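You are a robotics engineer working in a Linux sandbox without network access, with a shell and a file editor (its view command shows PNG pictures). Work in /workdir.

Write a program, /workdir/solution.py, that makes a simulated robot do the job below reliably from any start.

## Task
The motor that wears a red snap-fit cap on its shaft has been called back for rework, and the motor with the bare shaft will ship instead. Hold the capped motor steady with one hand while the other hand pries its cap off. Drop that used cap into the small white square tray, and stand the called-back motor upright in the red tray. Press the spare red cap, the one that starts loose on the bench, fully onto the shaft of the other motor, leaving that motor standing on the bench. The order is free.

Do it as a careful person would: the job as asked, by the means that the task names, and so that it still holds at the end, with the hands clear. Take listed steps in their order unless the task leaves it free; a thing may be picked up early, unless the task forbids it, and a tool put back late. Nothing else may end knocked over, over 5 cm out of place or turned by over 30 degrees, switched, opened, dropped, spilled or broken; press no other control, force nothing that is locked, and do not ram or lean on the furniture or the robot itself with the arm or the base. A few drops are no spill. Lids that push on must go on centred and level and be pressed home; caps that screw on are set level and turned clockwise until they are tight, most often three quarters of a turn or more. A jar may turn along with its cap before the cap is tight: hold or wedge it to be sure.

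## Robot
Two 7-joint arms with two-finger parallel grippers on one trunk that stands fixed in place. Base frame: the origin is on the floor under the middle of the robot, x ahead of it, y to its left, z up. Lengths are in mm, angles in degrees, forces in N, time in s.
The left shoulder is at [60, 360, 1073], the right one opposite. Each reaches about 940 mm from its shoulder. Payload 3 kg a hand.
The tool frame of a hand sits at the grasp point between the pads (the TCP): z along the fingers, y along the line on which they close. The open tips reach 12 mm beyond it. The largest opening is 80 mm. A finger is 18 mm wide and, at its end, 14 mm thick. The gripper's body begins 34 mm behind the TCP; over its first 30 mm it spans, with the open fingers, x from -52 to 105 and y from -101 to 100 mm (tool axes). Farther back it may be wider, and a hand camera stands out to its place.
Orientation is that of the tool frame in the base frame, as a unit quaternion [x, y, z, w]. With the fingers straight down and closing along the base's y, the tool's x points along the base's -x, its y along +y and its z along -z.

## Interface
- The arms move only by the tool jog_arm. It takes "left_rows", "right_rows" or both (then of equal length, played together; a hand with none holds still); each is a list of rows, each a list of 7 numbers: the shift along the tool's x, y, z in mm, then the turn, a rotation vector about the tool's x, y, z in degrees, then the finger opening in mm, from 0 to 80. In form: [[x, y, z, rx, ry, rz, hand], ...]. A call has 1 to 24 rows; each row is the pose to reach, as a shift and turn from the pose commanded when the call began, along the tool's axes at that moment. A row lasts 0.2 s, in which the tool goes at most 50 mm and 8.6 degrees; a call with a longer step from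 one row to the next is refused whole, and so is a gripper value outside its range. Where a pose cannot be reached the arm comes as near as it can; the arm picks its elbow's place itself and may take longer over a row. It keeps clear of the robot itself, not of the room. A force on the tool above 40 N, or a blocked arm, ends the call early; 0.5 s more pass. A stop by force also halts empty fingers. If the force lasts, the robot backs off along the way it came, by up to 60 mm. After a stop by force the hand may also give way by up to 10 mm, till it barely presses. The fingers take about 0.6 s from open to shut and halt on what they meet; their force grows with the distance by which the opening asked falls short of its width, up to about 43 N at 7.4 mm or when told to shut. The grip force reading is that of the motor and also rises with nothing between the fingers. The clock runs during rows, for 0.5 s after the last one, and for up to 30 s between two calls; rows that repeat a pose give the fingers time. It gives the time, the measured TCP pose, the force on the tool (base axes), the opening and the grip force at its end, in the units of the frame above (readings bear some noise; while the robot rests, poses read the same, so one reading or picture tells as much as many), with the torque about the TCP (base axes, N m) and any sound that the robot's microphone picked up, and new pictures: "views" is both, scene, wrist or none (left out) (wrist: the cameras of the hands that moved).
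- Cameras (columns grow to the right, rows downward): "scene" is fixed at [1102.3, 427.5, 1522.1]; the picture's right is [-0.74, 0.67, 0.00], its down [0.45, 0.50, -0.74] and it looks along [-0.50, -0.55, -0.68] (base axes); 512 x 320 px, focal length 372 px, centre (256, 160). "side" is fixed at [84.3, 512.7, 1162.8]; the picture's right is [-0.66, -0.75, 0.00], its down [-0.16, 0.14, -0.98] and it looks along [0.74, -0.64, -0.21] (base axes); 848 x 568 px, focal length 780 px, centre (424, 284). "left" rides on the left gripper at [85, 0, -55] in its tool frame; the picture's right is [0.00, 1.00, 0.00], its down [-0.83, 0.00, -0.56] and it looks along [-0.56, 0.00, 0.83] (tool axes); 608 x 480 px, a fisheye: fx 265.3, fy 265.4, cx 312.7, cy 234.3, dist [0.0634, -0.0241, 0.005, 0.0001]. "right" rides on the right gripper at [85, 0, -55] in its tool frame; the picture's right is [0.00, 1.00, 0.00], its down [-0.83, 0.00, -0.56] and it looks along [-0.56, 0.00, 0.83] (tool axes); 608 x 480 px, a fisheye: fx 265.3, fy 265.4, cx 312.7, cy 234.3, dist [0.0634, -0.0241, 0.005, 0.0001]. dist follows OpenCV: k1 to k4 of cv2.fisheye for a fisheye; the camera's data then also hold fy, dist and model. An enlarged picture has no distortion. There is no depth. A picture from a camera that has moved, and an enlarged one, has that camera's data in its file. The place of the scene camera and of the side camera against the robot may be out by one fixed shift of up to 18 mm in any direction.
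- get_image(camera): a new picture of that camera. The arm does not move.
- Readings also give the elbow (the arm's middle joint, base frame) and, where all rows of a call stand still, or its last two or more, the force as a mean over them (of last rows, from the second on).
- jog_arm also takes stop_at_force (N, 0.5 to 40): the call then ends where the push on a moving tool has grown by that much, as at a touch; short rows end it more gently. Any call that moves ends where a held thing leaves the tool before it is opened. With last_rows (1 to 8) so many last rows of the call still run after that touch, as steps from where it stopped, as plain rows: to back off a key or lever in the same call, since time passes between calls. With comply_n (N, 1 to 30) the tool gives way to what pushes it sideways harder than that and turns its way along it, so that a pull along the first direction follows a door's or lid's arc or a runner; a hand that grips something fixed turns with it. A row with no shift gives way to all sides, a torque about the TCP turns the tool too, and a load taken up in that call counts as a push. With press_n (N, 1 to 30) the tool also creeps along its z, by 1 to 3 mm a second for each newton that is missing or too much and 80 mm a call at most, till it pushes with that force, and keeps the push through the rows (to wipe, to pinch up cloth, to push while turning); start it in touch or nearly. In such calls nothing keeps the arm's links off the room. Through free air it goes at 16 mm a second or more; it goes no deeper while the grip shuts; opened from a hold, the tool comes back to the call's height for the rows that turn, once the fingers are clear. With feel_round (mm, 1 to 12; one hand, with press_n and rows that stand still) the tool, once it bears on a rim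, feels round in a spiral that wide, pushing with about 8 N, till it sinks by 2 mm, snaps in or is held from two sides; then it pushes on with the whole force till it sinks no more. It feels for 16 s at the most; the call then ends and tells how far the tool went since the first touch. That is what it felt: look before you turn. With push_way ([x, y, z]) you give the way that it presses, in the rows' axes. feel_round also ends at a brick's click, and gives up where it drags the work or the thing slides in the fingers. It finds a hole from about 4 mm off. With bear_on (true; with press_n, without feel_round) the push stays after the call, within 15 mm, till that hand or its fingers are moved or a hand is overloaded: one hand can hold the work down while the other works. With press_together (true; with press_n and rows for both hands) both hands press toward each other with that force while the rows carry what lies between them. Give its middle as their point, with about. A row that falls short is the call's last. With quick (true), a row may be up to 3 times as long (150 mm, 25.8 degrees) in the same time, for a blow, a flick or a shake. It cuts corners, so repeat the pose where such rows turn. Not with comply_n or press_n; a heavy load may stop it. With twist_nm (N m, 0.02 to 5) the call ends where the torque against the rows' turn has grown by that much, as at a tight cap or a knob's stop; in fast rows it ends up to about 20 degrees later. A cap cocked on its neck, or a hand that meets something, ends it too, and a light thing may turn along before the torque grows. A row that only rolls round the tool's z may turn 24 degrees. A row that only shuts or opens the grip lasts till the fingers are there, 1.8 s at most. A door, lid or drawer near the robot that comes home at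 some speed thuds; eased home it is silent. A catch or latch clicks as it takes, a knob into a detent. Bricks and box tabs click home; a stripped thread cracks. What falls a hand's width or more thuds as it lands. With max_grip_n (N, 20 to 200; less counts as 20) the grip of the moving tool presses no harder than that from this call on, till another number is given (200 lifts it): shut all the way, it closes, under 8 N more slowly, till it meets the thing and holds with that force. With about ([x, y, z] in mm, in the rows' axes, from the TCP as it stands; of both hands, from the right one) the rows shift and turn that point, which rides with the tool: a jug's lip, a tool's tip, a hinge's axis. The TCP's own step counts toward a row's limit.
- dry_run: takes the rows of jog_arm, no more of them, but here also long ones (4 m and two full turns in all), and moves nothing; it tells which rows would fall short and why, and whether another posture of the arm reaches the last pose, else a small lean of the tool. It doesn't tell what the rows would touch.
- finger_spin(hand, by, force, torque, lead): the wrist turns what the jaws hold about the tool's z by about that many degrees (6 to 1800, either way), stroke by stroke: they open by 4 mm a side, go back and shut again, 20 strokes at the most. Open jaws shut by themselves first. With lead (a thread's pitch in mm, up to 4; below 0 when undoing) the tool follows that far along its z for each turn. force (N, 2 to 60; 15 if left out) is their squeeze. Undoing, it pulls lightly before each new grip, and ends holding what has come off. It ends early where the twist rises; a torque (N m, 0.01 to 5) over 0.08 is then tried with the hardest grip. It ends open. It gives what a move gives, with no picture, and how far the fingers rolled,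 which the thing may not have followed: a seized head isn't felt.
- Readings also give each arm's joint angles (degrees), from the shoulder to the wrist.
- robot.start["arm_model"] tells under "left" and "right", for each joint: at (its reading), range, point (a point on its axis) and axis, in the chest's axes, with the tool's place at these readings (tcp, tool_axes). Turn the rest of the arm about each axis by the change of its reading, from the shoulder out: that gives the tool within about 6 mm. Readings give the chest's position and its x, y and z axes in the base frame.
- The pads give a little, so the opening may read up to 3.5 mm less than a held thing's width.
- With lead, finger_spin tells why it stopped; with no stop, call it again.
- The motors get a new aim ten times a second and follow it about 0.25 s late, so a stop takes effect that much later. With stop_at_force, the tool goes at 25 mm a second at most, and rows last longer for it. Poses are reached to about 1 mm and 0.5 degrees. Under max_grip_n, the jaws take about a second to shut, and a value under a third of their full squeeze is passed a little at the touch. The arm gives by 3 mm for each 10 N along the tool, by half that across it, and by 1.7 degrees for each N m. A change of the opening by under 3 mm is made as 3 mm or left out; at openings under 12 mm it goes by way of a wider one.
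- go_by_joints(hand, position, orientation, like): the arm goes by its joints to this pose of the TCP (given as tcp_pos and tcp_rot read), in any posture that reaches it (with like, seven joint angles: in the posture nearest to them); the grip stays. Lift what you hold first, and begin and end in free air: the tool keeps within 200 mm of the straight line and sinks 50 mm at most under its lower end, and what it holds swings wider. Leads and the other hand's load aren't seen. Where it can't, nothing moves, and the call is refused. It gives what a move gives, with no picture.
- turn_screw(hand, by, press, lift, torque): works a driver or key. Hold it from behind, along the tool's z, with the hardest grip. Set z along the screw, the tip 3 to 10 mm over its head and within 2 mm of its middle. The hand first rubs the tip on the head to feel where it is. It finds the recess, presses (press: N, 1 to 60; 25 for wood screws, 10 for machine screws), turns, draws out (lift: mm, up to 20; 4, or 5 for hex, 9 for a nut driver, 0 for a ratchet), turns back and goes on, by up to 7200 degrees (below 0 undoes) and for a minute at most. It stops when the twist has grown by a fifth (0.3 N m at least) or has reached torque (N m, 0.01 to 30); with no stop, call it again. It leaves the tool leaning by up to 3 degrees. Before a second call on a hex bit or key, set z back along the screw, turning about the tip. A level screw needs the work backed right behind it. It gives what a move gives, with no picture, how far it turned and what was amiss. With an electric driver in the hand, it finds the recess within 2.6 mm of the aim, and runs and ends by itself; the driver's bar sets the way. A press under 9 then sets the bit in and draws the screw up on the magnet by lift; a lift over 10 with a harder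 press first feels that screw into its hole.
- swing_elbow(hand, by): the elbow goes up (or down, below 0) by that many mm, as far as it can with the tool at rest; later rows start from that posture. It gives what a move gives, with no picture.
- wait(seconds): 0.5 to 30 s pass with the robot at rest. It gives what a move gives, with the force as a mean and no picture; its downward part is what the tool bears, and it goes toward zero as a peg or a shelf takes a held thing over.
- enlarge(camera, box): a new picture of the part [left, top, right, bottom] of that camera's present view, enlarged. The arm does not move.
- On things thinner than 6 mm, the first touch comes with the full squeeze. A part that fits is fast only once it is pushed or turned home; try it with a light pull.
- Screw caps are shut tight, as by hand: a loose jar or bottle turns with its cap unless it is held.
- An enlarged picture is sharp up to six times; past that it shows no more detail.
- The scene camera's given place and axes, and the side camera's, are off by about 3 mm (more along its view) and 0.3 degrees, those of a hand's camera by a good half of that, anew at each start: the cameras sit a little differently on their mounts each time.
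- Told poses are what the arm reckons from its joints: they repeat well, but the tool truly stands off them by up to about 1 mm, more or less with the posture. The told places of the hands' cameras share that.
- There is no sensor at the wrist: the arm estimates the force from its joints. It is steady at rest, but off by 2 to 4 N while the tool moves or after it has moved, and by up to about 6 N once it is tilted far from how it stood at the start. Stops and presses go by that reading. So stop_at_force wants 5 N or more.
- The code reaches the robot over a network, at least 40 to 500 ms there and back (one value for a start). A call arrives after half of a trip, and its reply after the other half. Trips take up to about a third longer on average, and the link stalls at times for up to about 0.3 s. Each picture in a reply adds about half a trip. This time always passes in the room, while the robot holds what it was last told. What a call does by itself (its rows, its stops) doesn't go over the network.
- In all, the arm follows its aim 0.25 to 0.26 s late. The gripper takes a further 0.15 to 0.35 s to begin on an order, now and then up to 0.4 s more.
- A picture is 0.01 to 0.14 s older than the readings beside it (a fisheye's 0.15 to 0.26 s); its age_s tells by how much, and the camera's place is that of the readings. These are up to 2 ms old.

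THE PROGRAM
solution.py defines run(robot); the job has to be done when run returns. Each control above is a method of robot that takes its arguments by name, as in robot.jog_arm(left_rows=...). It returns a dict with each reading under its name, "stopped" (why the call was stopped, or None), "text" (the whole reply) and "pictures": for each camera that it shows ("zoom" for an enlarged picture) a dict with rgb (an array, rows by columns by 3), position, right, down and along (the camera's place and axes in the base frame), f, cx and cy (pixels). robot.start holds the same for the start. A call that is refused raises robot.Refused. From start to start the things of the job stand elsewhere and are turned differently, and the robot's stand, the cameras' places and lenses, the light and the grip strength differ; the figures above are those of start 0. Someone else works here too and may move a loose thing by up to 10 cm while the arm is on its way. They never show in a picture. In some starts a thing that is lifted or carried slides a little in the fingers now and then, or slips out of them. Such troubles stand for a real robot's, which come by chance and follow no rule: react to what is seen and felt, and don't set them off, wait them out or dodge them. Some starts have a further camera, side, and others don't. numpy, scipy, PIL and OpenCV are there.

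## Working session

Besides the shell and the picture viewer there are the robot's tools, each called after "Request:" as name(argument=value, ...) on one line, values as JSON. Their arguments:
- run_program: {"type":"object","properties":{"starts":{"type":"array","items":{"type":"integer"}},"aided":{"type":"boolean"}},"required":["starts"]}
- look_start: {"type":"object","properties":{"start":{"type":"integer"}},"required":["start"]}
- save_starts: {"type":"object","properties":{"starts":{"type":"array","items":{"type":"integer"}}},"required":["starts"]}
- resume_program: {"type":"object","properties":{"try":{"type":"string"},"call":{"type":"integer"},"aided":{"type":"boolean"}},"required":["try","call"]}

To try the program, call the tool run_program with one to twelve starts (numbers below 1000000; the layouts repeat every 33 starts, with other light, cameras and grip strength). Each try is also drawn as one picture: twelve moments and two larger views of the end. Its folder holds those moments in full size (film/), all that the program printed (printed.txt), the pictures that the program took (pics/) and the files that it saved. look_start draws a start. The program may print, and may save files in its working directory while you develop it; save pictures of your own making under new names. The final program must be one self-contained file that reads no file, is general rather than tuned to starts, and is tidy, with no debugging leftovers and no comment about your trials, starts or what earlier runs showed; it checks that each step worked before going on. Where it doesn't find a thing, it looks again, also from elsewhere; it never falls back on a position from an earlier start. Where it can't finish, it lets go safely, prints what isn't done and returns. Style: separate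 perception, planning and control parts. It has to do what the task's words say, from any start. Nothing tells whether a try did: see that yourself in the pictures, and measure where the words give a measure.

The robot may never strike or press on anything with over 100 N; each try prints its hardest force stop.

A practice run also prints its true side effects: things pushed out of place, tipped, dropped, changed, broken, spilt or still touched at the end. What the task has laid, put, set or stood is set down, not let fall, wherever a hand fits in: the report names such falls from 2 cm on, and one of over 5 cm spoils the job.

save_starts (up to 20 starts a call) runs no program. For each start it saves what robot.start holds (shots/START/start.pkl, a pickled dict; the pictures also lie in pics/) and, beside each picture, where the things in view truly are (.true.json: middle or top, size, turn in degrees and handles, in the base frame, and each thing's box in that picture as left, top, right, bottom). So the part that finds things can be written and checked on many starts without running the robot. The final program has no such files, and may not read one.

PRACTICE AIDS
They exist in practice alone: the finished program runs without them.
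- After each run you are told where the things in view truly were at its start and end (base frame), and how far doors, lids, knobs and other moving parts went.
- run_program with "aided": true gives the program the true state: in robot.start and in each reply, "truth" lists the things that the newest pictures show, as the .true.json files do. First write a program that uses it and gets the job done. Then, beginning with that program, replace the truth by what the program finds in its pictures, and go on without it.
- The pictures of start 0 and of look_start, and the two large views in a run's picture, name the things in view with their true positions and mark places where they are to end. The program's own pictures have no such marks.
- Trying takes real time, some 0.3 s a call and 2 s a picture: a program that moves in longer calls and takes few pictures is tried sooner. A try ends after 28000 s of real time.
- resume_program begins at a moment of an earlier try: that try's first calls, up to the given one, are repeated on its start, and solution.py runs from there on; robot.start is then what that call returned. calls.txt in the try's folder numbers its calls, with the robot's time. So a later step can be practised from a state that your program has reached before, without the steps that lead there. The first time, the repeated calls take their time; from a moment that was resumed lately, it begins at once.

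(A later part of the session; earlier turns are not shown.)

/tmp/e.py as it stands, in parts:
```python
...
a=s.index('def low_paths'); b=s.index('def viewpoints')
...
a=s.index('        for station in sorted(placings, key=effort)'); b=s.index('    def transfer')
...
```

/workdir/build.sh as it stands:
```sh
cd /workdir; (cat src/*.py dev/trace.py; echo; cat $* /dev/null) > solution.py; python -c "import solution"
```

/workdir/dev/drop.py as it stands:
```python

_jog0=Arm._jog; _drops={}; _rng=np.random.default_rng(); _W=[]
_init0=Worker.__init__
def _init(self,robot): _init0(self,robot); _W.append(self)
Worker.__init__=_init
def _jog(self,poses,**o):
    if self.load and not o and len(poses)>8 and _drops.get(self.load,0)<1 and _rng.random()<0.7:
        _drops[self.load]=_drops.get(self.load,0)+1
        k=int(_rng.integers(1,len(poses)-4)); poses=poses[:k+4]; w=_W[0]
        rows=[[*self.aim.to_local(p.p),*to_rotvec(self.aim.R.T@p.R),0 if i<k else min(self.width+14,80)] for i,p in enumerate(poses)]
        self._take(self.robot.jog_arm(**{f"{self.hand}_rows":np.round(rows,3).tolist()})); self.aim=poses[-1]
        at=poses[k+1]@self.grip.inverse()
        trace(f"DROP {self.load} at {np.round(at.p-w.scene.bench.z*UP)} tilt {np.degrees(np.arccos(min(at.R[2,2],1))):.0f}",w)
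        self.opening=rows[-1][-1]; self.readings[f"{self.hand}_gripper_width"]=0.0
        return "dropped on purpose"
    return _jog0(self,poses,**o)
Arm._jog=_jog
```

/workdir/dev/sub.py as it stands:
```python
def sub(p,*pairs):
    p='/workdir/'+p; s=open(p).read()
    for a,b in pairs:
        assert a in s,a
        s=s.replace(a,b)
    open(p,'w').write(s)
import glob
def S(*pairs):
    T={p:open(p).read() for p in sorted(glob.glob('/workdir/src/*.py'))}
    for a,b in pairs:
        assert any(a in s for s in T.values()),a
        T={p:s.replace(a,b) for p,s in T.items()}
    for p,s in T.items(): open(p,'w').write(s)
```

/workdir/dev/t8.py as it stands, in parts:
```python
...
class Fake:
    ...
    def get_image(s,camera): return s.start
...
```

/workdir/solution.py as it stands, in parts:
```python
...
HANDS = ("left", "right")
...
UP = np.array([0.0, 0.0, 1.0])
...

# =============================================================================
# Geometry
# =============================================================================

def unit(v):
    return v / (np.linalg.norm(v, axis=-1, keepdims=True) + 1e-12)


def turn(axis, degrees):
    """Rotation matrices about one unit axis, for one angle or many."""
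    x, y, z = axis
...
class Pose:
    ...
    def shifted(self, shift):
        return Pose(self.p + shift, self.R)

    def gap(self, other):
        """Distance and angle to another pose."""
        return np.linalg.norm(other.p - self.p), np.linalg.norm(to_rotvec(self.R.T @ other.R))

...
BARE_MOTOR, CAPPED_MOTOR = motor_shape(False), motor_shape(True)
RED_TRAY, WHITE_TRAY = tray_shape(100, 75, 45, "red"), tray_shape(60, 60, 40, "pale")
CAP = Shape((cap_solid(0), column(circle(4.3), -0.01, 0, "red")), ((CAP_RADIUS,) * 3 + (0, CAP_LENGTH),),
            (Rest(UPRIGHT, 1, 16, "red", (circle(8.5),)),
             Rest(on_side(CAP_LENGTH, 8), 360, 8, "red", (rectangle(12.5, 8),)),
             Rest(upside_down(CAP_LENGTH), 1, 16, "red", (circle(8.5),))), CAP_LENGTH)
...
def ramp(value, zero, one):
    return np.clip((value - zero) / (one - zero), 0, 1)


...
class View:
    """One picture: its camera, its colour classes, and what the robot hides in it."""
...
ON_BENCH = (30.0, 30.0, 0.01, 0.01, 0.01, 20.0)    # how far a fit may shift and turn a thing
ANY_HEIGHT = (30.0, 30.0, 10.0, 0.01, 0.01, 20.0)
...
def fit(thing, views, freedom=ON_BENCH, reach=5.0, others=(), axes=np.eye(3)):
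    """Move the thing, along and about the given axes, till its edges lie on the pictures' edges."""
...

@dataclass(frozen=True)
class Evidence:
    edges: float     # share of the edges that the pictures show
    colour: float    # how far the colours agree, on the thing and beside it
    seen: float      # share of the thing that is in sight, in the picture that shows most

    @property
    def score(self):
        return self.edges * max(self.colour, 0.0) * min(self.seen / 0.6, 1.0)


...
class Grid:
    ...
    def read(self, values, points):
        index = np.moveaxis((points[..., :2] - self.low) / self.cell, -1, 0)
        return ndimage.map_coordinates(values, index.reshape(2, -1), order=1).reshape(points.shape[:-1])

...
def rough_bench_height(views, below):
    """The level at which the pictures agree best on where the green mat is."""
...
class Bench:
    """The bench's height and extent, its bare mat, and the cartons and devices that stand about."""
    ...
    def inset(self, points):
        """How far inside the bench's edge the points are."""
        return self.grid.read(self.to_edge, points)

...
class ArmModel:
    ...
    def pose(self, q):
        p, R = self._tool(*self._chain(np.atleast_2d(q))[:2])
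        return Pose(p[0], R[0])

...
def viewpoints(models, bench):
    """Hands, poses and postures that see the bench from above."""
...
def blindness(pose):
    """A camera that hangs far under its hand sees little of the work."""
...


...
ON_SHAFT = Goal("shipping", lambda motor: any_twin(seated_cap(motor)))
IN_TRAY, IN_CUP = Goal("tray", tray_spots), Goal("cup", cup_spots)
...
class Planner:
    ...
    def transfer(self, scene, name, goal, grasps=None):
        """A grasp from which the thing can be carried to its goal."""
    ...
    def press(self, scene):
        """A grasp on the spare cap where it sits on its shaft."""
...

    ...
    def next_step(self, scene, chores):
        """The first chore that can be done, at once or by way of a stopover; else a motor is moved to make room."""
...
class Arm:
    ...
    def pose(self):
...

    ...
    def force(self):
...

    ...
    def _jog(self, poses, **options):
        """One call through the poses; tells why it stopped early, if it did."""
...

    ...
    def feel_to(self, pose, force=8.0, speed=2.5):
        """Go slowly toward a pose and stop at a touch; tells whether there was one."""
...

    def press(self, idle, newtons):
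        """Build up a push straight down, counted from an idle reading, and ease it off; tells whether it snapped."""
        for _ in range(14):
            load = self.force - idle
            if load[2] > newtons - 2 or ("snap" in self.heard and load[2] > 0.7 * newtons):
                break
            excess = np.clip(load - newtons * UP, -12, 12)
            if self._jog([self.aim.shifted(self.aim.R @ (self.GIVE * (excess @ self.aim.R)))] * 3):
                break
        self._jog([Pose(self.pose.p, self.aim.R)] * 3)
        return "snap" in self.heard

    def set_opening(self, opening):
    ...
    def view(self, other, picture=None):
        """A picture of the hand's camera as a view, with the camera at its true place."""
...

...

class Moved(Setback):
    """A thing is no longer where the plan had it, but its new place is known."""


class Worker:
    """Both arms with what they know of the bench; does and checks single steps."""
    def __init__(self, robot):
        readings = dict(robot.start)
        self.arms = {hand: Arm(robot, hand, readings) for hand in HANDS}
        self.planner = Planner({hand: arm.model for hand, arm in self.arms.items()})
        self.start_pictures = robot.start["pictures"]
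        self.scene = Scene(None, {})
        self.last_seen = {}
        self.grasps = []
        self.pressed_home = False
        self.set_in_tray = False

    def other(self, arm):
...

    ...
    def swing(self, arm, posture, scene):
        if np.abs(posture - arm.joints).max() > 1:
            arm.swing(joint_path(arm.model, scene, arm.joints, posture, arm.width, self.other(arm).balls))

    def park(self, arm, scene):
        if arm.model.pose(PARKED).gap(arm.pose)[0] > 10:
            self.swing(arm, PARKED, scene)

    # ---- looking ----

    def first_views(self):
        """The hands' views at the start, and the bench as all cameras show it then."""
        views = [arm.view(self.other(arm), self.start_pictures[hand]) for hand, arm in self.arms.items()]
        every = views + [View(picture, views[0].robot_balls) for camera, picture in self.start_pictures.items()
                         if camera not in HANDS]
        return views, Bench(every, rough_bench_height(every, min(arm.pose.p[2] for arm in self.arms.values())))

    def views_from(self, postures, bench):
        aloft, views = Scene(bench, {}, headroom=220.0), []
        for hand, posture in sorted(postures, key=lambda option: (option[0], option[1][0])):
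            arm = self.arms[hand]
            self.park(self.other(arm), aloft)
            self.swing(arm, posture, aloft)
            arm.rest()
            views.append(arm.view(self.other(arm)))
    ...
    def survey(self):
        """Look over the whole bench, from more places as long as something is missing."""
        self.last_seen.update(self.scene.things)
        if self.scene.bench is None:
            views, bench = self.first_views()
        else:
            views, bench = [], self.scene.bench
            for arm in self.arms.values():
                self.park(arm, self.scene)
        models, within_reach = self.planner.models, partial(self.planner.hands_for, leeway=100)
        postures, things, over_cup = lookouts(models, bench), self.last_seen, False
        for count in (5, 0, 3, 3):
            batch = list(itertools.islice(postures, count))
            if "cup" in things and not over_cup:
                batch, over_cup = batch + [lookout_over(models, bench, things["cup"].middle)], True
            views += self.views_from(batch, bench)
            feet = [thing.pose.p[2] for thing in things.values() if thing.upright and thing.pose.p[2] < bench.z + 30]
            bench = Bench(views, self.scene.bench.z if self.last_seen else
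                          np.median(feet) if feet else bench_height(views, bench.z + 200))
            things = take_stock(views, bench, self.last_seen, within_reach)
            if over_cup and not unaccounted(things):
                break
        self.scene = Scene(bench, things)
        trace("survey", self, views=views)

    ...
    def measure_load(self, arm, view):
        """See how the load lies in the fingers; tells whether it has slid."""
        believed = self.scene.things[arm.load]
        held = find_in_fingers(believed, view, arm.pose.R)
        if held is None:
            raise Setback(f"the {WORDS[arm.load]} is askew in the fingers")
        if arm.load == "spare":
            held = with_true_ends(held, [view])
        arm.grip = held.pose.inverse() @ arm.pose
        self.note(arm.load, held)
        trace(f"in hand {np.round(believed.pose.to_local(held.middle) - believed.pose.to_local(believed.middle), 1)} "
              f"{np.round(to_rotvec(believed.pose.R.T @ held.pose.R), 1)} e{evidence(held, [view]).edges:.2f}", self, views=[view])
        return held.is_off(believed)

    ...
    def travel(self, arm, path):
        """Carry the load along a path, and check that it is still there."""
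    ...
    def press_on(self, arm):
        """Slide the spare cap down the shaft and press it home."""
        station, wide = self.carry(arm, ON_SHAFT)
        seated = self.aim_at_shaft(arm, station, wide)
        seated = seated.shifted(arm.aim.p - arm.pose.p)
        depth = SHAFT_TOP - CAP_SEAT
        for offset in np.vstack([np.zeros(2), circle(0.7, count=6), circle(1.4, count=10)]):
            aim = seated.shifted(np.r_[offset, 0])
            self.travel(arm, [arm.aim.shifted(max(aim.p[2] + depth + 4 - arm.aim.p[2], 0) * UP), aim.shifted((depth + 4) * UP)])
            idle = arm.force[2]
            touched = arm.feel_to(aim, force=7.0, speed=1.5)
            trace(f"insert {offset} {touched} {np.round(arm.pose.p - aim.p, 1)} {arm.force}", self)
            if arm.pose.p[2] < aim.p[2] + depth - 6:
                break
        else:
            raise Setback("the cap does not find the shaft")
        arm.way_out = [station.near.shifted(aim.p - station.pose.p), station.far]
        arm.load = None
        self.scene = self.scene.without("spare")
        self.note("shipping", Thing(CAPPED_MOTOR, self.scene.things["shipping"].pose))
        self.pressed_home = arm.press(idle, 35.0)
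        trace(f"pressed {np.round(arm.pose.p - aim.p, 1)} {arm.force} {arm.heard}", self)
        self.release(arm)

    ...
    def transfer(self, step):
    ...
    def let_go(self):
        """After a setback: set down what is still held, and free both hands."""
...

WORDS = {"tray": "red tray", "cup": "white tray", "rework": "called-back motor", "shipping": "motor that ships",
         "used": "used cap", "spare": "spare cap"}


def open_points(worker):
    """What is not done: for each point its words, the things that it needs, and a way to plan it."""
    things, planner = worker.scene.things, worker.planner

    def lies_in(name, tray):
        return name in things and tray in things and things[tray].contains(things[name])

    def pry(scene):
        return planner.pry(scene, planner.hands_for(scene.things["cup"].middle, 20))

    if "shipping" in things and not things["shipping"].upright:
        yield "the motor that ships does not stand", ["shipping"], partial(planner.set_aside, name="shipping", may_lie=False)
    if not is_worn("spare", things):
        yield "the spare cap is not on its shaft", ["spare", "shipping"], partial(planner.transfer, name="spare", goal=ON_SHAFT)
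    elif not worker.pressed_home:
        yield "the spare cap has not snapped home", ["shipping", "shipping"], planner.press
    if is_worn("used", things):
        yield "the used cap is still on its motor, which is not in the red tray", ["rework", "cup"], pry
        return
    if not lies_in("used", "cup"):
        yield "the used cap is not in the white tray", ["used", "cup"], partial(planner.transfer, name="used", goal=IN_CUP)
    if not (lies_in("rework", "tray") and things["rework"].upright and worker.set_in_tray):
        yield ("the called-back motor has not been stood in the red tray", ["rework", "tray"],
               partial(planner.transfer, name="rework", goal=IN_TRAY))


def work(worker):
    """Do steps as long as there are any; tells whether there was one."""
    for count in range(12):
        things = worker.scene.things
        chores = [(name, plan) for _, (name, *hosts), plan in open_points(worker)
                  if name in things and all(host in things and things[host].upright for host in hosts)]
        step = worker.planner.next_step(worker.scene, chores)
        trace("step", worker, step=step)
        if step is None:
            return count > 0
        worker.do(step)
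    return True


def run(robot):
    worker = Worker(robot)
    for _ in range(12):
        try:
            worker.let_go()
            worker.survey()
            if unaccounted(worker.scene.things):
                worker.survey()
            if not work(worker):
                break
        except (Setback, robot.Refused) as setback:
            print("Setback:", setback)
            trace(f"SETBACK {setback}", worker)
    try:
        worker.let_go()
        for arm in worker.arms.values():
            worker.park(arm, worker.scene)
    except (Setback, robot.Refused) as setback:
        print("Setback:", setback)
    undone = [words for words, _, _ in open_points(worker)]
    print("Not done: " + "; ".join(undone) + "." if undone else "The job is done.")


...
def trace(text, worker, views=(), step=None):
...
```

View /workdir/runs/022_start157/film.png

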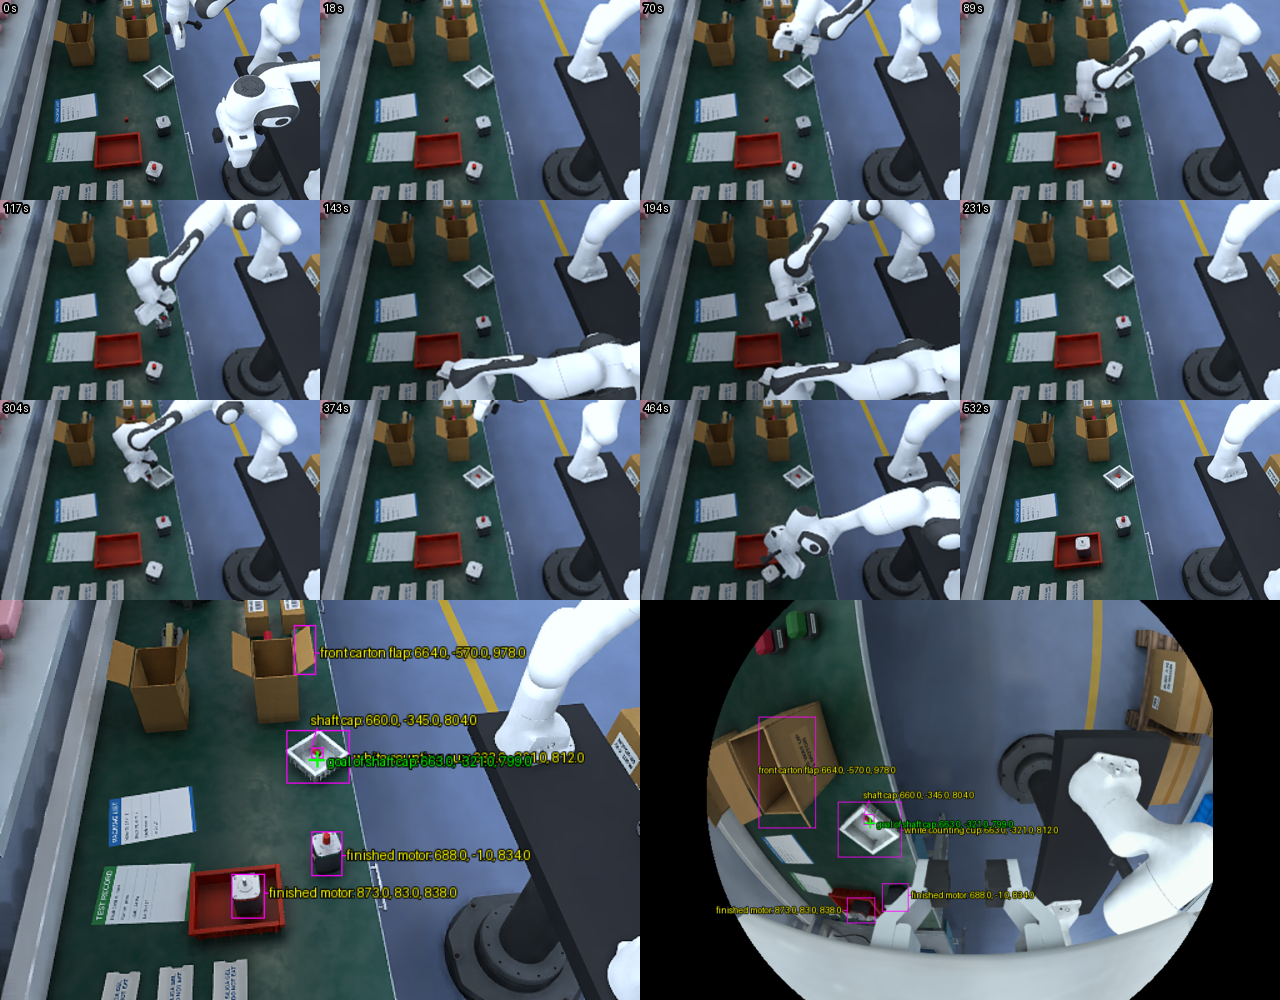

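```bash
cd /workdir && cat > /tmp/ed.py <<'E'
exec(open('/workdir/dev/sub.py').read())
S(('''class Moved(Setback):
''','''# =============================================================================
# Steps: each joins looking, planning and moving, and checks that it worked
# =============================================================================

WORDS = {"tray": "red tray", "cup": "white tray", "rework": "called-back motor", "shipping": "motor that ships",
         "used": "used cap", "spare": "spare cap"}


class Moved(Setback):
'''),
('''WORDS = {"tray": "red tray", "cup": "white tray", "rework": "called-back motor", "shipping": "motor that ships",
         "used": "used cap", "spare": "spare cap"}


def open_points(worker):
    """What is not done: for each point its words, the things that it needs, and a way to plan it."""
''','''@dataclass(frozen=True)
class Chore:
    lack: str          # what is not done, in words
    name: str          # the thing to be handled
    hosts: tuple       # the things that have to stand upright for it
    plan: Callable     # from a scene to the step that does it


def open_chores(worker):
'''),
('''        yield "the motor that ships does not stand", ["shipping"], partial(planner.set_aside, name="shipping", may_lie=False)
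''','''        yield Chore("the motor that ships does not stand", "shipping", (),
                    partial(planner.set_aside, name="shipping", may_lie=False))
'''),
('''        yield "the spare cap is not on its shaft", ["spare", "shipping"], partial(planner.transfer, name="spare", goal=ON_SHAFT)
''','''        yield transfer("the spare cap is not on its shaft", "spare", ON_SHAFT)
'''),
('''        yield "the spare cap has not snapped home", ["shipping", "shipping"], planner.press
''','''        yield Chore("the spare cap has not been pressed home", "shipping", ("shipping",), planner.press)
'''),
('''        yield "the used cap is still on its motor, which is not in the red tray", ["rework", "cup"], pry
''','''        yield Chore("the used cap is still on its motor, which is not in the red tray", "rework", ("cup",), pry)
'''),
('''        yield "the used cap is not in the white tray", ["used", "cup"], partial(planner.transfer, name="used", goal=IN_CUP)
''','''        yield transfer("the used cap is not in the white tray", "used", IN_CUP)
'''),
('''        yield ("the called-back motor has not been stood in the red tray", ["rework", "tray"],
               partial(planner.transfer, name="rework", goal=IN_TRAY))
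''','''        yield transfer("the called-back motor has not been stood in the red tray", "rework", IN_TRAY)


def hindrances(chore, things):
    lost = [f"the {WORDS[name]} is not to be seen" for name in dict.fromkeys((chore.name, *chore.hosts))
            if name not in things]
    return lost + [f"the {WORDS[name]} is not upright" for name in chore.hosts
                   if name in things and not things[name].upright]
'''),
('''    def pry(scene):
''','''    def transfer(lack, name, goal):
        return Chore(lack, name, (goal.host,), partial(planner.transfer, name=name, goal=goal))

    def pry(scene):
'''),
('''        things = worker.scene.things
        chores = [(name, plan) for _, (name, *hosts), plan in open_points(worker)
                  if name in things and all(host in things and things[host].upright for host in hosts)]
        step = worker.planner.next_step(worker.scene, chores)
''','''        ready = [chore for chore in open_chores(worker) if not hindrances(chore, worker.scene.things)]
        step = worker.planner.next_step(worker.scene, [(chore.name, chore.plan) for chore in ready])
'''),
('''def run(robot):
    worker = Worker(robot)
''','''def report(worker):
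    chores = list(open_chores(worker))
    for chore in chores:
        print("Not done:", "; ".join([chore.lack, *hindrances(chore, worker.scene.things)]) + ".")
    if not chores:
        print("The job is done.")


def run(robot):
    """Take stock and work in turns, till a survey shows nothing more that can be done."""
    worker = Worker(robot)
    troubles = (Setback, robot.Refused, ValueError, LookupError)
'''),
('''        except (Setback, robot.Refused) as setback:
            print("Setback:", setback)
            trace(''','''        except troubles as setback:
            print("Setback:", setback)
            trace('''),
('''        worker.let_go()
        for arm in worker.arms.values():
            worker.park(arm, worker.scene)
    except (Setback, robot.Refused) as setback:
        print("Setback:", setback)
    undone = [words for words, _, _ in open_points(worker)]
    print("Not done: " + "; ".join(undone) + "." if undone else "The job is done.")
''','''        worker.let_go()
        worker.park_both()
    except troubles as setback:
        print("Setback:", setback)
    report(worker)
'''),
('''    # ---- looking ----

    def first_views(self):
        """The hands' views at the start, and the bench as all cameras show it then."""
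        views = [arm.view(self.other(arm), self.start_pictures[hand]) for hand, arm in self.arms.items()]
        every = views + [View(picture, views[0].robot_balls) for camera, picture in self.start_pictures.items()
                         if camera not in HANDS]
        return views, Bench(every, rough_bench_height(every, min(arm.pose.p[2] for arm in self.arms.values())))
''','''    def park_both(self):
        for arm in self.arms.values() if self.scene.bench else ():
            self.park(arm, self.scene)

    # ---- looking ----

    def first_views(self):
        """The hands' views from where they are, and the bench as these and the fixed cameras show it."""
        views = [arm.view(self.other(arm)) for arm in self.arms.values()]
        every = views + [View(self.robot.get_image(camera=camera)["pictures"][camera], views[0].robot_balls)
                         for camera in self.robot.start["pictures"] if camera not in HANDS]
        return views, Bench(every, rough_bench_height(every, self.arms["left"].model.shoulder[2]))
'''),
('''        self.start_pictures = robot.start["pictures"]
''',''),
('''        readings = dict(robot.start)
''','''        self.robot, readings = robot, dict(robot.start)
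'''),
('''        if self.scene.bench is None:
            views, bench = self.first_views()
        else:
            views, bench = [], self.scene.bench
            for arm in self.arms.values():
                self.park(arm, self.scene)
''','''        self.park_both()
        views, bench = ([], self.scene.bench) if self.scene.bench else self.first_views()
'''),
('''            idle = arm.force[2]
            touched = arm.feel_to(aim, force=7.0, speed=1.5)
            trace(f"insert {offset} {touched} ''','''            idle = arm.force
            arm.feel_to(aim, force=7.0, speed=1.5)
            trace(f"insert {offset} '''),
('''        self.pressed_home = arm.press(idle, 35.0)
''','''        self.pressed_home = arm.press(idle, 35.0) and "snap" in arm.heard
'''),
('''        """Build up a push straight down, counted from an idle reading, and ease it off; tells whether it snapped."""
        for _ in range(14):
            load = self.force - idle
            if load[2] > newtons - 2 or ("snap" in self.heard and load[2] > 0.7 * newtons):
                break
            excess = np.clip(load - newtons * UP, -12, 12)
            if self._jog([self.aim.shifted(self.aim.R @ (self.GIVE * (excess @ self.aim.R)))] * 3):
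                break
        self._jog([Pose(self.pose.p, self.aim.R)] * 3)
        return "snap" in self.heard
''','''        """Build up a push straight down, counted from an idle reading, and ease it off; tells whether it got firm."""
        for _ in range(14):
            excess = np.clip(self.force - idle - newtons * UP, -12, 12)
            stopped = self._jog([self.aim.shifted(self.aim.R @ (self.GIVE * (excess @ self.aim.R)))] * 3)
            enough = 0.7 * newtons if "snap" in self.heard else newtons - 2
            if firm := bool(stopped) or self.force[2] - idle[2] > enough:
                break
        self._jog([Pose(self.pose.p, self.aim.R)] * 3)
        return firm
'''),
('''            trace(f"in hand {np.round(believed''' if False else '''trace(f"SETBACK {setback}", worker)''','''trace(f"SETBACK {type(setback).__name__} {setback}", worker)'''))
E
python /tmp/ed.py
cat > final.py <<'E'
"""solution.py from src/, without the trace calls."""
import ast,glob
s=''.join(open(f).read() for f in sorted(glob.glob('/workdir/src/*.py')))
drop=set()
for n in ast.walk(ast.parse(s)):
    if isinstance(n,ast.Expr) and isinstance(n.value,ast.Call) and getattr(n.value.func,'id','')=='trace':
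        drop|=set(range(n.lineno,n.end_lineno+1))
s='\n'.join(l for i,l in enumerate(s.split('\n'),1) if i not in drop).rstrip()+'\n'
ast.parse(s); assert 'trace' not in s
open('/workdir/solution.py','w').write(s)
E
python final.py; python -c "import solution"; python --version; wc -l solution.py; awk 'length>120{print FILENAME": "FNR": "length": "$0}' solution.py; python -m pyflakes solution.py 2>&1 | head; python - <<'E'
import ast,re,collections
s=open('/workdir/solution.py').read(); t=ast.parse(s)
c=collections.Counter(re.findall(r'\w+',s))
names=set()
for n in ast.walk(t):
    if isinstance(n,(ast.FunctionDef,ast.ClassDef)): names.add(n.name)
    if isinstance(n,ast.Name) and isinstance(n.ctx,ast.Store): names.add(n.id)
    if isinstance(n,ast.Attribute) and isinstance(n.ctx,ast.Store): names.add(n.attr)
print([n for n in names if c[n]<2])
for f in ast.walk(t):
    if isinstance(f,ast.FunctionDef):
        st={n.id for n in ast.walk(f) if isinstance(n,ast.Name) and isinstance(n.ctx,ast.Store)}|{a.arg for a in f.args.args}
        ld={n.id for n in ast.walk(f) if isinstance(n,ast.Name) and isinstance(n.ctx,ast.Load)}
        if st-ld-{'_','self'}: print(f.name,st-ld-{'_','self'})
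E
```

```text
Python 3.13.15
2085 solution.py
solution.py: 813: 121: SHAPES = {"tray": RED_TRAY, "rework": CAPPED_MOTOR, "shipping": BARE_MOTOR, "cup": WHITE_TRAY, "spare": CAP, "used": CAP}
solution.py: 853: 123:             return np.sqrt(np.linalg.norm(thing.middle - known[name].middle)) + 20 * (thing.shape is not known[name].shape)
solution.py: 1212: 124:             over_trays = sum(ramp(thing.to_hollow(points), 50, 15) for thing in scene.things.values() if thing.shape.hollow)
solution.py: 1230: 124:     hand, _, q = min(viewpoints(models, bench), key=lambda option: np.linalg.norm(option[1].to_world(CAMERA_PLACE) - point))
solution.py: 1435: 121:             strain += [blindness(pose) + 5 * sum(max(pose.gap(failed)) < 25 for failed in self.failed) for pose in poses]
solution.py: 1524: 127:         cost = np.linalg.norm(points - origin, axis=1) / 200 + 3 * ramp(room, 150, 50) + 3 * ramp(bench.inset(points), 100, 35)
solution.py: 1821: 126:         thing = fit(planned, views, ON_BENCH if planned.shape is CAP else ANY_HEIGHT, others=all_but(self.scene.things, name))
solution.py: 1927: 128:             self.travel(arm, [arm.aim.shifted(max(aim.p[2] + depth + 4 - arm.aim.p[2], 0) * UP), aim.shifted((depth + 4) * UP)])
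python3.13: No module named pyflakes
['run', '__matmul__']
```

```bash
cd /workdir && cat > /tmp/ed.py <<'E'
exec(open('/workdir/dev/sub.py').read())
S(('''"shipping": BARE_MOTOR, "cup": WHITE_TRAY, "spare": CAP, "used": CAP}''','''"shipping": BARE_MOTOR, "cup": WHITE_TRAY,
          "spare": CAP, "used": CAP}'''),
('''            return np.sqrt(np.linalg.norm(thing.middle - known[name].middle)) + 20 * (thing.shape is not known[name].shape)
''','''            last = known[name]
            return np.sqrt(np.linalg.norm(thing.middle - last.middle)) + 20 * (thing.shape is not last.shape)
'''),
('''for thing in scene.things.values() if thing.shape.hollow)
''','''for thing in trays)
'''),
('''    line, paths = end.p - start.p, []
''','''    trays = [thing for thing in scene.things.values() if thing.shape.hollow]
    line, paths = end.p - start.p, []
'''),
('''    hand, _, q = min(viewpoints(models, bench), key=lambda''','''    hand, _, q = min(viewpoints(models, bench),
                     key=lambda'''),
('''            strain += [blindness(pose) + 5 * sum(max(pose.gap(failed)) < 25 for failed in self.failed) for pose in poses]
''','''            strain += [blindness(pose) + 5 * sum(max(pose.gap(bad)) < 25 for bad in self.failed) for pose in poses]
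'''),
('''/ 200 + 3 * ramp(room, 150, 50) + 3 * ramp(bench.inset(points), 100, 35)
''','''/ 200
        cost += 3 * ramp(room, 150, 50) + 3 * ramp(bench.inset(points), 100, 35)
'''),
('''        thing = fit(planned, views, ON_BENCH if planned.shape is CAP else ANY_HEIGHT, others=''','''        freedom = ON_BENCH if planned.shape is CAP else ANY_HEIGHT
        thing = fit(planned, views, freedom, others='''),
('''            self.travel(arm, [arm.aim.shifted(max(aim.p[2] + depth + 4 - arm.aim.p[2], 0) * UP), aim.shifted((depth + 4) * UP)])
''','''            above = aim.shifted((depth + 4) * UP)
            self.travel(arm, [arm.aim.shifted(max(above.p[2] - arm.aim.p[2], 0) * UP), above])
'''),
('''"""A quick first test: the fingers point downward and not back, and the wrist is within the arm's span."""''','''"""A quick first test: the fingers point downward, and the wrist is within the arm's span."""'''),
('''Parts: geometry, perception, robot model, planning, control, and the job itself.''','''Parts: geometry, shapes, perception, robot model, planning, control, steps, the job.'''))
E
python /tmp/ed.py; python final.py; awk 'length>120' solution.py; sh build.sh dev/drop.py
```

```text
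(no output)
```

Request:
run_program(starts=[163,164,165,166,167,168])

```text
start 163: the program ran to its end; ended at 423 s after 226 calls; force stops 0; side effects: none; picture: runs/023_start163/film.png
truly, at the start (base frame, mm): finished motor middle [729.0, 86.0, 846.0], turned 113.0 degrees; shaft cap middle [730.0, 86.0, 908.0], turned 113.0 degrees; white counting cup middle [694.0, -329.0, 824.0], turned 15.0 degrees; red rework tray top [894.0, 42.0, 808.0], turned 179.0 degrees; finished motor middle [730.0, -117.0, 846.0], turned 135.0 degrees; motor shaft middle [731.0, -117.0, 904.0], turned to 0.0 degrees (shut 0.0, open 360.0); front carton flap middle [669.0, -614.0, 992.0], turned to 135.3 degrees (shut 0.0, open 150.0)
truly, at the end (base frame, mm): finished motor middle [887.0, 51.0, 850.0], turned 103.0 degrees; shaft cap middle [719.0, -386.0, 816.0], turned -15.0 degrees; white counting cup middle [687.0, -364.0, 824.0], turned 16.0 degrees; finished motor middle [730.0, -117.0, 846.0], turned 135.0 degrees; front carton flap middle [669.0, -614.0, 992.0], turned to 135.3 degrees (shut 0.0, open 150.0)
truly, parts that move: motor shaft turns from 0 (shut) to 360 (open) degrees: 0 at the start, 0 to 0.2 on the way, 0.1 at the end; front carton flap turns from 0 (shut) to 150 (open) degrees: 135.3 at the start, 135.3 to 135.3 on the way, 135.3 at the end; back carton flap turns from 0 (shut) to 150 (open) degrees: 127.8 at the start, 127.8 to 127.8 on the way, 127.8 at the end; blow-off box blow button slides from 0 (shut) to 4 (open) mm: -0 at the start, -0 to -0 on the way, -0 at the end; packing bench left drawer slides from 0 (shut) to 340 (open) mm: 0 at the start, 0 to 0 on the way, 0 at the end; blow-off box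 power switch turns from 0 (shut) to 90 (open) degrees: 0 at the start, 0 to 0 on the way, 0 at the end; front carton flap turns from 0 (shut) to 150 (open) degrees: 135.3 at the start, 135.3 to 135.3 on the way, 135.3 at the end; front carton flap turns from 0 (shut) to 150 (open) degrees: 135.3 at the start, 135.3 to 135.3 on the way, 135.3 at the end
Setback: dropped on purpose
Setback: dropped on purpose
Setback: dropped on purpose
The job is done.

start 164: the program ran to its end; ended at 493 s after 222 calls; force stops 0; side effects: ship motor/cap tipped; unbalanced tray was pushed out of place; picture: runs/023_start164/film.png
truly, at the start (base frame, mm): finished motor middle [832.0, 266.0, 848.0], turned -98.0 degrees; shaft cap middle [831.0, 266.0, 910.0], turned -98.0 degrees; white counting cup middle [899.0, -415.0, 826.0], turned -139.0 degrees; red rework tray top [774.0, 39.0, 810.0], turned -100.0 degrees; finished motor middle [809.0, -210.0, 848.0], turned 155.0 degrees; motor shaft middle [810.0, -209.0, 906.0], turned to 0.0 degrees (shut 0.0, open 360.0); red rework tray middle [774.0, 39.0, 828.0], turned -100.0 degrees; shaft cap middle [926.0, -121.0, 818.0], turned 92.0 degrees; front carton flap middle [771.0, -616.0, 996.0], turned to 132.2 degrees (shut 0.0, open 150.0)
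truly, at the end (base frame, mm): finished motor middle [781.0, -102.0, 852.0], turned -139.0 degrees; shaft cap middle [890.0, -422.0, 818.0], turned 57.0 degrees; white counting cup middle [899.0, -415.0, 826.0], turned -139.0 degrees; red rework tray top [778.0, -103.0, 810.0], turned -79.0 degrees; finished motor middle [802.0, -239.0, 848.0], turned 172.0 degrees; front carton flap middle [771.0, -616.0, 996.0], turned to 132.2 degrees (shut 0.0, open 150.0)
truly, parts that move: motor shaft turns from 0 (shut) to 360 (open) degrees: 0 at the start, 0 to 0 on the way, -0 at the end; front carton flap turns from 0 (shut) to 150 (open) degrees: 132.2 at the start, 132.2 to 132.2 on the way, 132.2 at the end; back carton flap turns from 0 (shut) to 150 (open) degrees: 119.9 at the start, 119.9 to 119.9 on the way, 119.9 at the end; packing bench left drawer slides from 0 (shut) to 340 (open) mm: 65.8 at the start, 65.8 to 65.8 on the way, 65.8 at the end; blow-off box blow button slides from 0 (shut) to 4 (open) mm: -0 at the start, -0 to -0 on the way, -0 at the end; blow-off box power switch turns from 0 (shut) to 90 (open) degrees: 0 at the start, 0 to 0 on the way, 0 at the end; front carton flap turns from 0 (shut) to 150 (open) degrees: 132.2 at the start, 132.2 to 132.2 on the way, 132.2 at the end; front carton flap turns from 0 (shut) to 150 (open) degrees: 135.3 at the start, 135.3 to 135.3 on the way, 135.3 at the end
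Setback: dropped on purpose
Setback: dropped on purpose
Setback: dropped on purpose
Not done: the spare cap is not on its shaft.

start 165: the program ran to its end; ended at 716 s after 276 calls; force stops 0; side effects: unbalanced tray was pushed out of place; picture: runs/023_start165/film.png
truly, at the start (base frame, mm): finished motor middle [855.0, 176.0, 841.0], turned -110.0 degrees; shaft cap middle [854.0, 176.0, 903.0], turned -110.0 degrees; white counting cup middle [832.0, -357.0, 819.0], turned 105.0 degrees; red rework tray top [858.0, 37.0, 803.0], turned 178.0 degrees; finished motor middle [657.0, 44.0, 841.0], turned 20.0 degrees; motor shaft middle [657.0, 43.0, 899.0], turned to 0.0 degrees (shut 0.0, open 360.0)
truly, at the end (base frame, mm): finished motor middle [867.0, -11.0, 845.0], turned 118.0 degrees; shaft cap middle [832.0, -360.0, 815.0], turned 19.0 degrees; white counting cup middle [832.0, -357.0, 819.0], turned 105.0 degrees; red rework tray top [878.0, -31.0, 803.0], turned -152.0 degrees; finished motor middle [657.0, 45.0, 841.0], turned 20.0 degrees; front carton flap middle [698.0, -605.0, 991.0], turned to 125.9 degrees (shut 0.0, open 150.0)
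truly, parts that move: motor shaft turns from 0 (shut) to 360 (open) degrees: 0 at the start, 0 to 0.3 on the way, 0.3 at the end; front carton flap turns from 0 (shut) to 150 (open) degrees: 125.9 at the start, 125.9 to 125.9 on the way, 125.9 at the end; back carton flap turns from 0 (shut) to 150 (open) degrees: 126.7 at the start, 126.7 to 126.7 on the way, 126.7 at the end; packing bench left drawer slides from 0 (shut) to 340 (open) mm: 0 at the start, 0 to 0 on the way, 0 at the end; blow-off box blow button slides from 0 (shut) to 4 (open) mm: -0 at the start, -0 to -0 on the way, -0 at the end; blow-off box power switch turns from 0 (shut) to 90 (open) degrees: 0 at the start, 0 to 0 on the way, 0 at the end; front carton flap turns from 0 (shut) to 150 (open) degrees: 125.9 at the start, 125.9 to 125.9 on the way, 125.9 at the end; front carton flap turns from 0 (shut) to 150 (open) degrees: 121.9 at the start, 121.9 to 121.9 on the way, 121.9 at the end
Setback: dropped on purpose
Setback: dropped on purpose
Setback: dropped on purpose
The job is done.

start 166: the program ran to its end; ended at 220 s after 115 calls; force stops 0; side effects: none; picture: runs/023_start166/film.png
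truly, at the start (base frame, mm): finished motor middle [879.0, 169.0, 847.0], turned 22.0 degrees; shaft cap middle [879.0, 168.0, 909.0], turned 22.0 degrees; white counting cup middle [816.0, -354.0, 825.0], turned -175.0 degrees; red rework tray top [904.0, -24.0, 809.0], turned 48.0 degrees; finished motor middle [693.0, -154.0, 847.0], turned -89.0 degrees; motor shaft middle [692.0, -154.0, 905.0], turned to -0.0 degrees (shut 0.0, open 360.0); blow-off box blow button middle [862.0, 446.0, 859.0], slid to -0.0 (shut 0.0, open 4.0)
truly, at the end (base frame, mm): finished motor middle [879.0, 169.0, 847.0], turned 22.0 degrees; shaft cap middle [879.0, 168.0, 909.0], turned 22.0 degrees; white counting cup middle [816.0, -354.0, 825.0], turned -175.0 degrees; red rework tray top [904.0, -24.0, 809.0], turned 48.0 degrees; finished motor middle [693.0, -154.0, 847.0], turned -89.0 degrees; front carton flap middle [691.0, -665.0, 998.0], turned to 121.6 degrees (shut 0.0, open 150.0)
truly, parts that move: motor shaft turns from 0 (shut) to 360 (open) degrees: -0 at the start, -0 to -0 on the way, -0 at the end; blow-off box blow button slides from 0 (shut) to 4 (open) mm: -0 at the start, -0 to -0 on the way, -0 at the end; front carton flap turns from 0 (shut) to 150 (open) degrees: 121.6 at the start, 121.6 to 121.6 on the way, 121.6 at the end; packing bench left drawer slides from 0 (shut) to 340 (open) mm: 41.6 at the start, 41.6 to 41.6 on the way, 41.6 at the end; blow-off box power switch turns from 0 (shut) to 90 (open) degrees: 0 at the start, 0 to 0 on the way, 0 at the end; blow-off box guard lid turns from 0 (shut) to 100 (open) degrees: -0 at the start, -0 to -0 on the way, -0 at the end; front carton flap turns from 0 (shut) to 150 (open) degrees: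 121.6 at the start, 121.6 to 121.6 on the way, 121.6 at the end; back carton flap turns from 0 (shut) to 150 (open) degrees: 125.8 at the start, 125.8 to 125.8 on the way, 125.8 at the end
Setback: dropped on purpose
Not done: the used cap is still on its motor, which is not in the red tray.

start 167: the program ran to its end; ended at 651 s after 264 calls; force stops 0; side effects: none; picture: runs/023_start167/film.png
truly, at the start (base frame, mm): finished motor middle [675.0, 180.0, 844.0], turned -153.0 degrees; shaft cap middle [674.0, 180.0, 906.0], turned -153.0 degrees; white counting cup middle [731.0, -182.0, 822.0], turned -73.0 degrees; red rework tray top [862.0, 157.0, 806.0], turned 4.0 degrees; finished motor middle [663.0, 36.0, 844.0], turned -125.0 degrees; motor shaft middle [662.0, 37.0, 902.0], turned to -0.0 degrees (shut 0.0, open 360.0); shaft cap middle [821.0, -38.0, 814.0], turned 95.0 degrees; front carton flap middle [690.0, -542.0, 986.0], turned to 145.4 degrees (shut 0.0, open 150.0); desiccant sachet middle [850.0, 306.0, 806.0]; red rework tray middle [862.0, 157.0, 825.0], turned 4.0 degrees; back carton flap middle [852.0, -528.0, 994.0], turned to 124.2 degrees (shut 0.0, open 150.0); blow-off box blow button middle [709.0, 583.0, 856.0], slid to -0.0 (shut 0.0, open 4.0); shipping carton middle [775.0, -534.0, 884.0], turned -85.0 degrees; packing bench left drawer middle [729.0, 64.0, 691.0], slid to 0.0 (shut 0.0, open 340.0)
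truly, at the end (base frame, mm): finished motor middle [845.0, 118.0, 848.0], turned -164.0 degrees; shaft cap middle [721.0, -170.0, 814.0], turned -124.0 degrees; white counting cup middle [731.0, -182.0, 822.0], turned -73.0 degrees; red rework tray top [870.0, 126.0, 806.0], turned 16.0 degrees; finished motor middle [662.0, 36.0, 844.0], turned -125.0 degrees; front carton flap middle [690.0, -542.0, 986.0], turned to 145.4 degrees (shut 0.0, open 150.0); blow-off box power switch middle [695.0, 664.0, 856.0], turned to 0.0 degrees (shut 0.0, open 90.0); blow-off box blow button middle [709.0, 583.0, 856.0], slid to -0.0 (shut 0.0, open 4.0); blow-off box guard lid middle [655.0, 860.0, 936.0], turned to -0.0 degrees (shut 0.0, open 100.0)
truly, parts that move: motor shaft turns from 0 (shut) to 360 (open) degrees: -0 at the start, -0 to 1.1 on the way, 1.1 at the end; front carton flap turns from 0 (shut) to 150 (open) degrees: 145.4 at the start, 145.4 to 145.4 on the way, 145.4 at the end; back carton flap turns from 0 (shut) to 150 (open) degrees: 124.2 at the start, 124.2 to 124.2 on the way, 124.2 at the end; blow-off box blow button slides from 0 (shut) to 4 (open) mm: -0 at the start, -0 to -0 on the way, -0 at the end; packing bench left drawer slides from 0 (shut) to 340 (open) mm: 0 at the start, 0 to 0 on the way, 0 at the end; blow-off box power switch turns from 0 (shut) to 90 (open) degrees: 0 at the start, 0 to 0 on the way, 0 at the end; blow-off box guard lid turns from 0 (shut) to 100 (open) degrees: -0 at the start, -0 to -0 on the way, -0 at the end; front carton flap turns from 0 (shut) to 150 (open) degrees: 145.4 at the start, 145.4 to 145.4 on the way, 145.4 at the end
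Setback: dropped on purpose
Setback: dropped on purpose
Setback: dropped on purpose
Setback: lost sight of the called-back motor
The job is done.

start 168: the program ran to its end; ended at 575 s after 277 calls; force stops 0; side effects: ship motor was pushed out of place; picture: runs/023_start168/film.png
truly, at the start (base frame, mm): finished motor middle [690.0, 83.0, 833.0], turned -66.0 degrees; shaft cap middle [689.0, 83.0, 895.0], turned -66.0 degrees; white counting cup middle [629.0, -322.0, 811.0], turned 107.0 degrees; red rework tray top [882.0, 13.0, 795.0], turned -5.0 degrees; finished motor middle [575.0, 6.0, 833.0], turned 31.0 degrees; motor shaft middle [575.0, 5.0, 891.0], turned to 0.0 degrees (shut 0.0, open 360.0); shaft cap middle [799.0, -155.0, 804.0], turned 84.0 degrees; blow-off box blow button middle [810.0, 476.0, 845.0], slid to -0.0 (shut 0.0, open 4.0); front carton flap middle [582.0, -625.0, 985.0], turned to 120.2 degrees (shut 0.0, open 150.0)
truly, at the end (base frame, mm): finished motor middle [884.0, 8.0, 837.0], turned 71.0 degrees; shaft cap middle [631.0, -322.0, 808.0], turned -44.0 degrees; white counting cup middle [629.0, -322.0, 811.0], turned 107.0 degrees; finished motor middle [596.0, -71.0, 833.0], turned 36.0 degrees; front carton flap middle [582.0, -625.0, 985.0], turned to 120.2 degrees (shut 0.0, open 150.0); back carton flap middle [737.0, -642.0, 981.0], turned to 131.8 degrees (shut 0.0, open 150.0); shipping carton middle [657.0, -633.0, 874.0], turned -96.0 degrees
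truly, parts that move: motor shaft turns from 0 (shut) to 360 (open) degrees: 0 at the start, -0.2 to 0 on the way, 0 at the end; blow-off box blow button slides from 0 (shut) to 4 (open) mm: -0 at the start, -0 to -0 on the way, -0 at the end; front carton flap turns from 0 (shut) to 150 (open) degrees: 120.2 at the start, 120.2 to 120.2 on the way, 120.2 at the end; back carton flap turns from 0 (shut) to 150 (open) degrees: 131.8 at the start, 131.8 to 131.8 on the way, 131.8 at the end; packing bench left drawer slides from 0 (shut) to 340 (open) mm: 0 at the start, 0 to 0 on the way, 0 at the end; blow-off box power switch turns from 0 (shut) to 90 (open) degrees: 0 at the start, 0 to 0 on the way, 0 at the end; front carton flap turns from 0 (shut) to 150 (open) degrees: 120.2 at the start, 120.2 to 120.2 on the way, 120.2 at the end; front carton flap turns from 0 (shut) to 150 (open) degrees: 148.2 at the start, 148.2 to 148.2 on the way, 148.2 at the end
Setback: dropped on purpose
Setback: dropped on purpose
Setback: dropped on purpose
Setback: dropped on purpose
The job is done.
```

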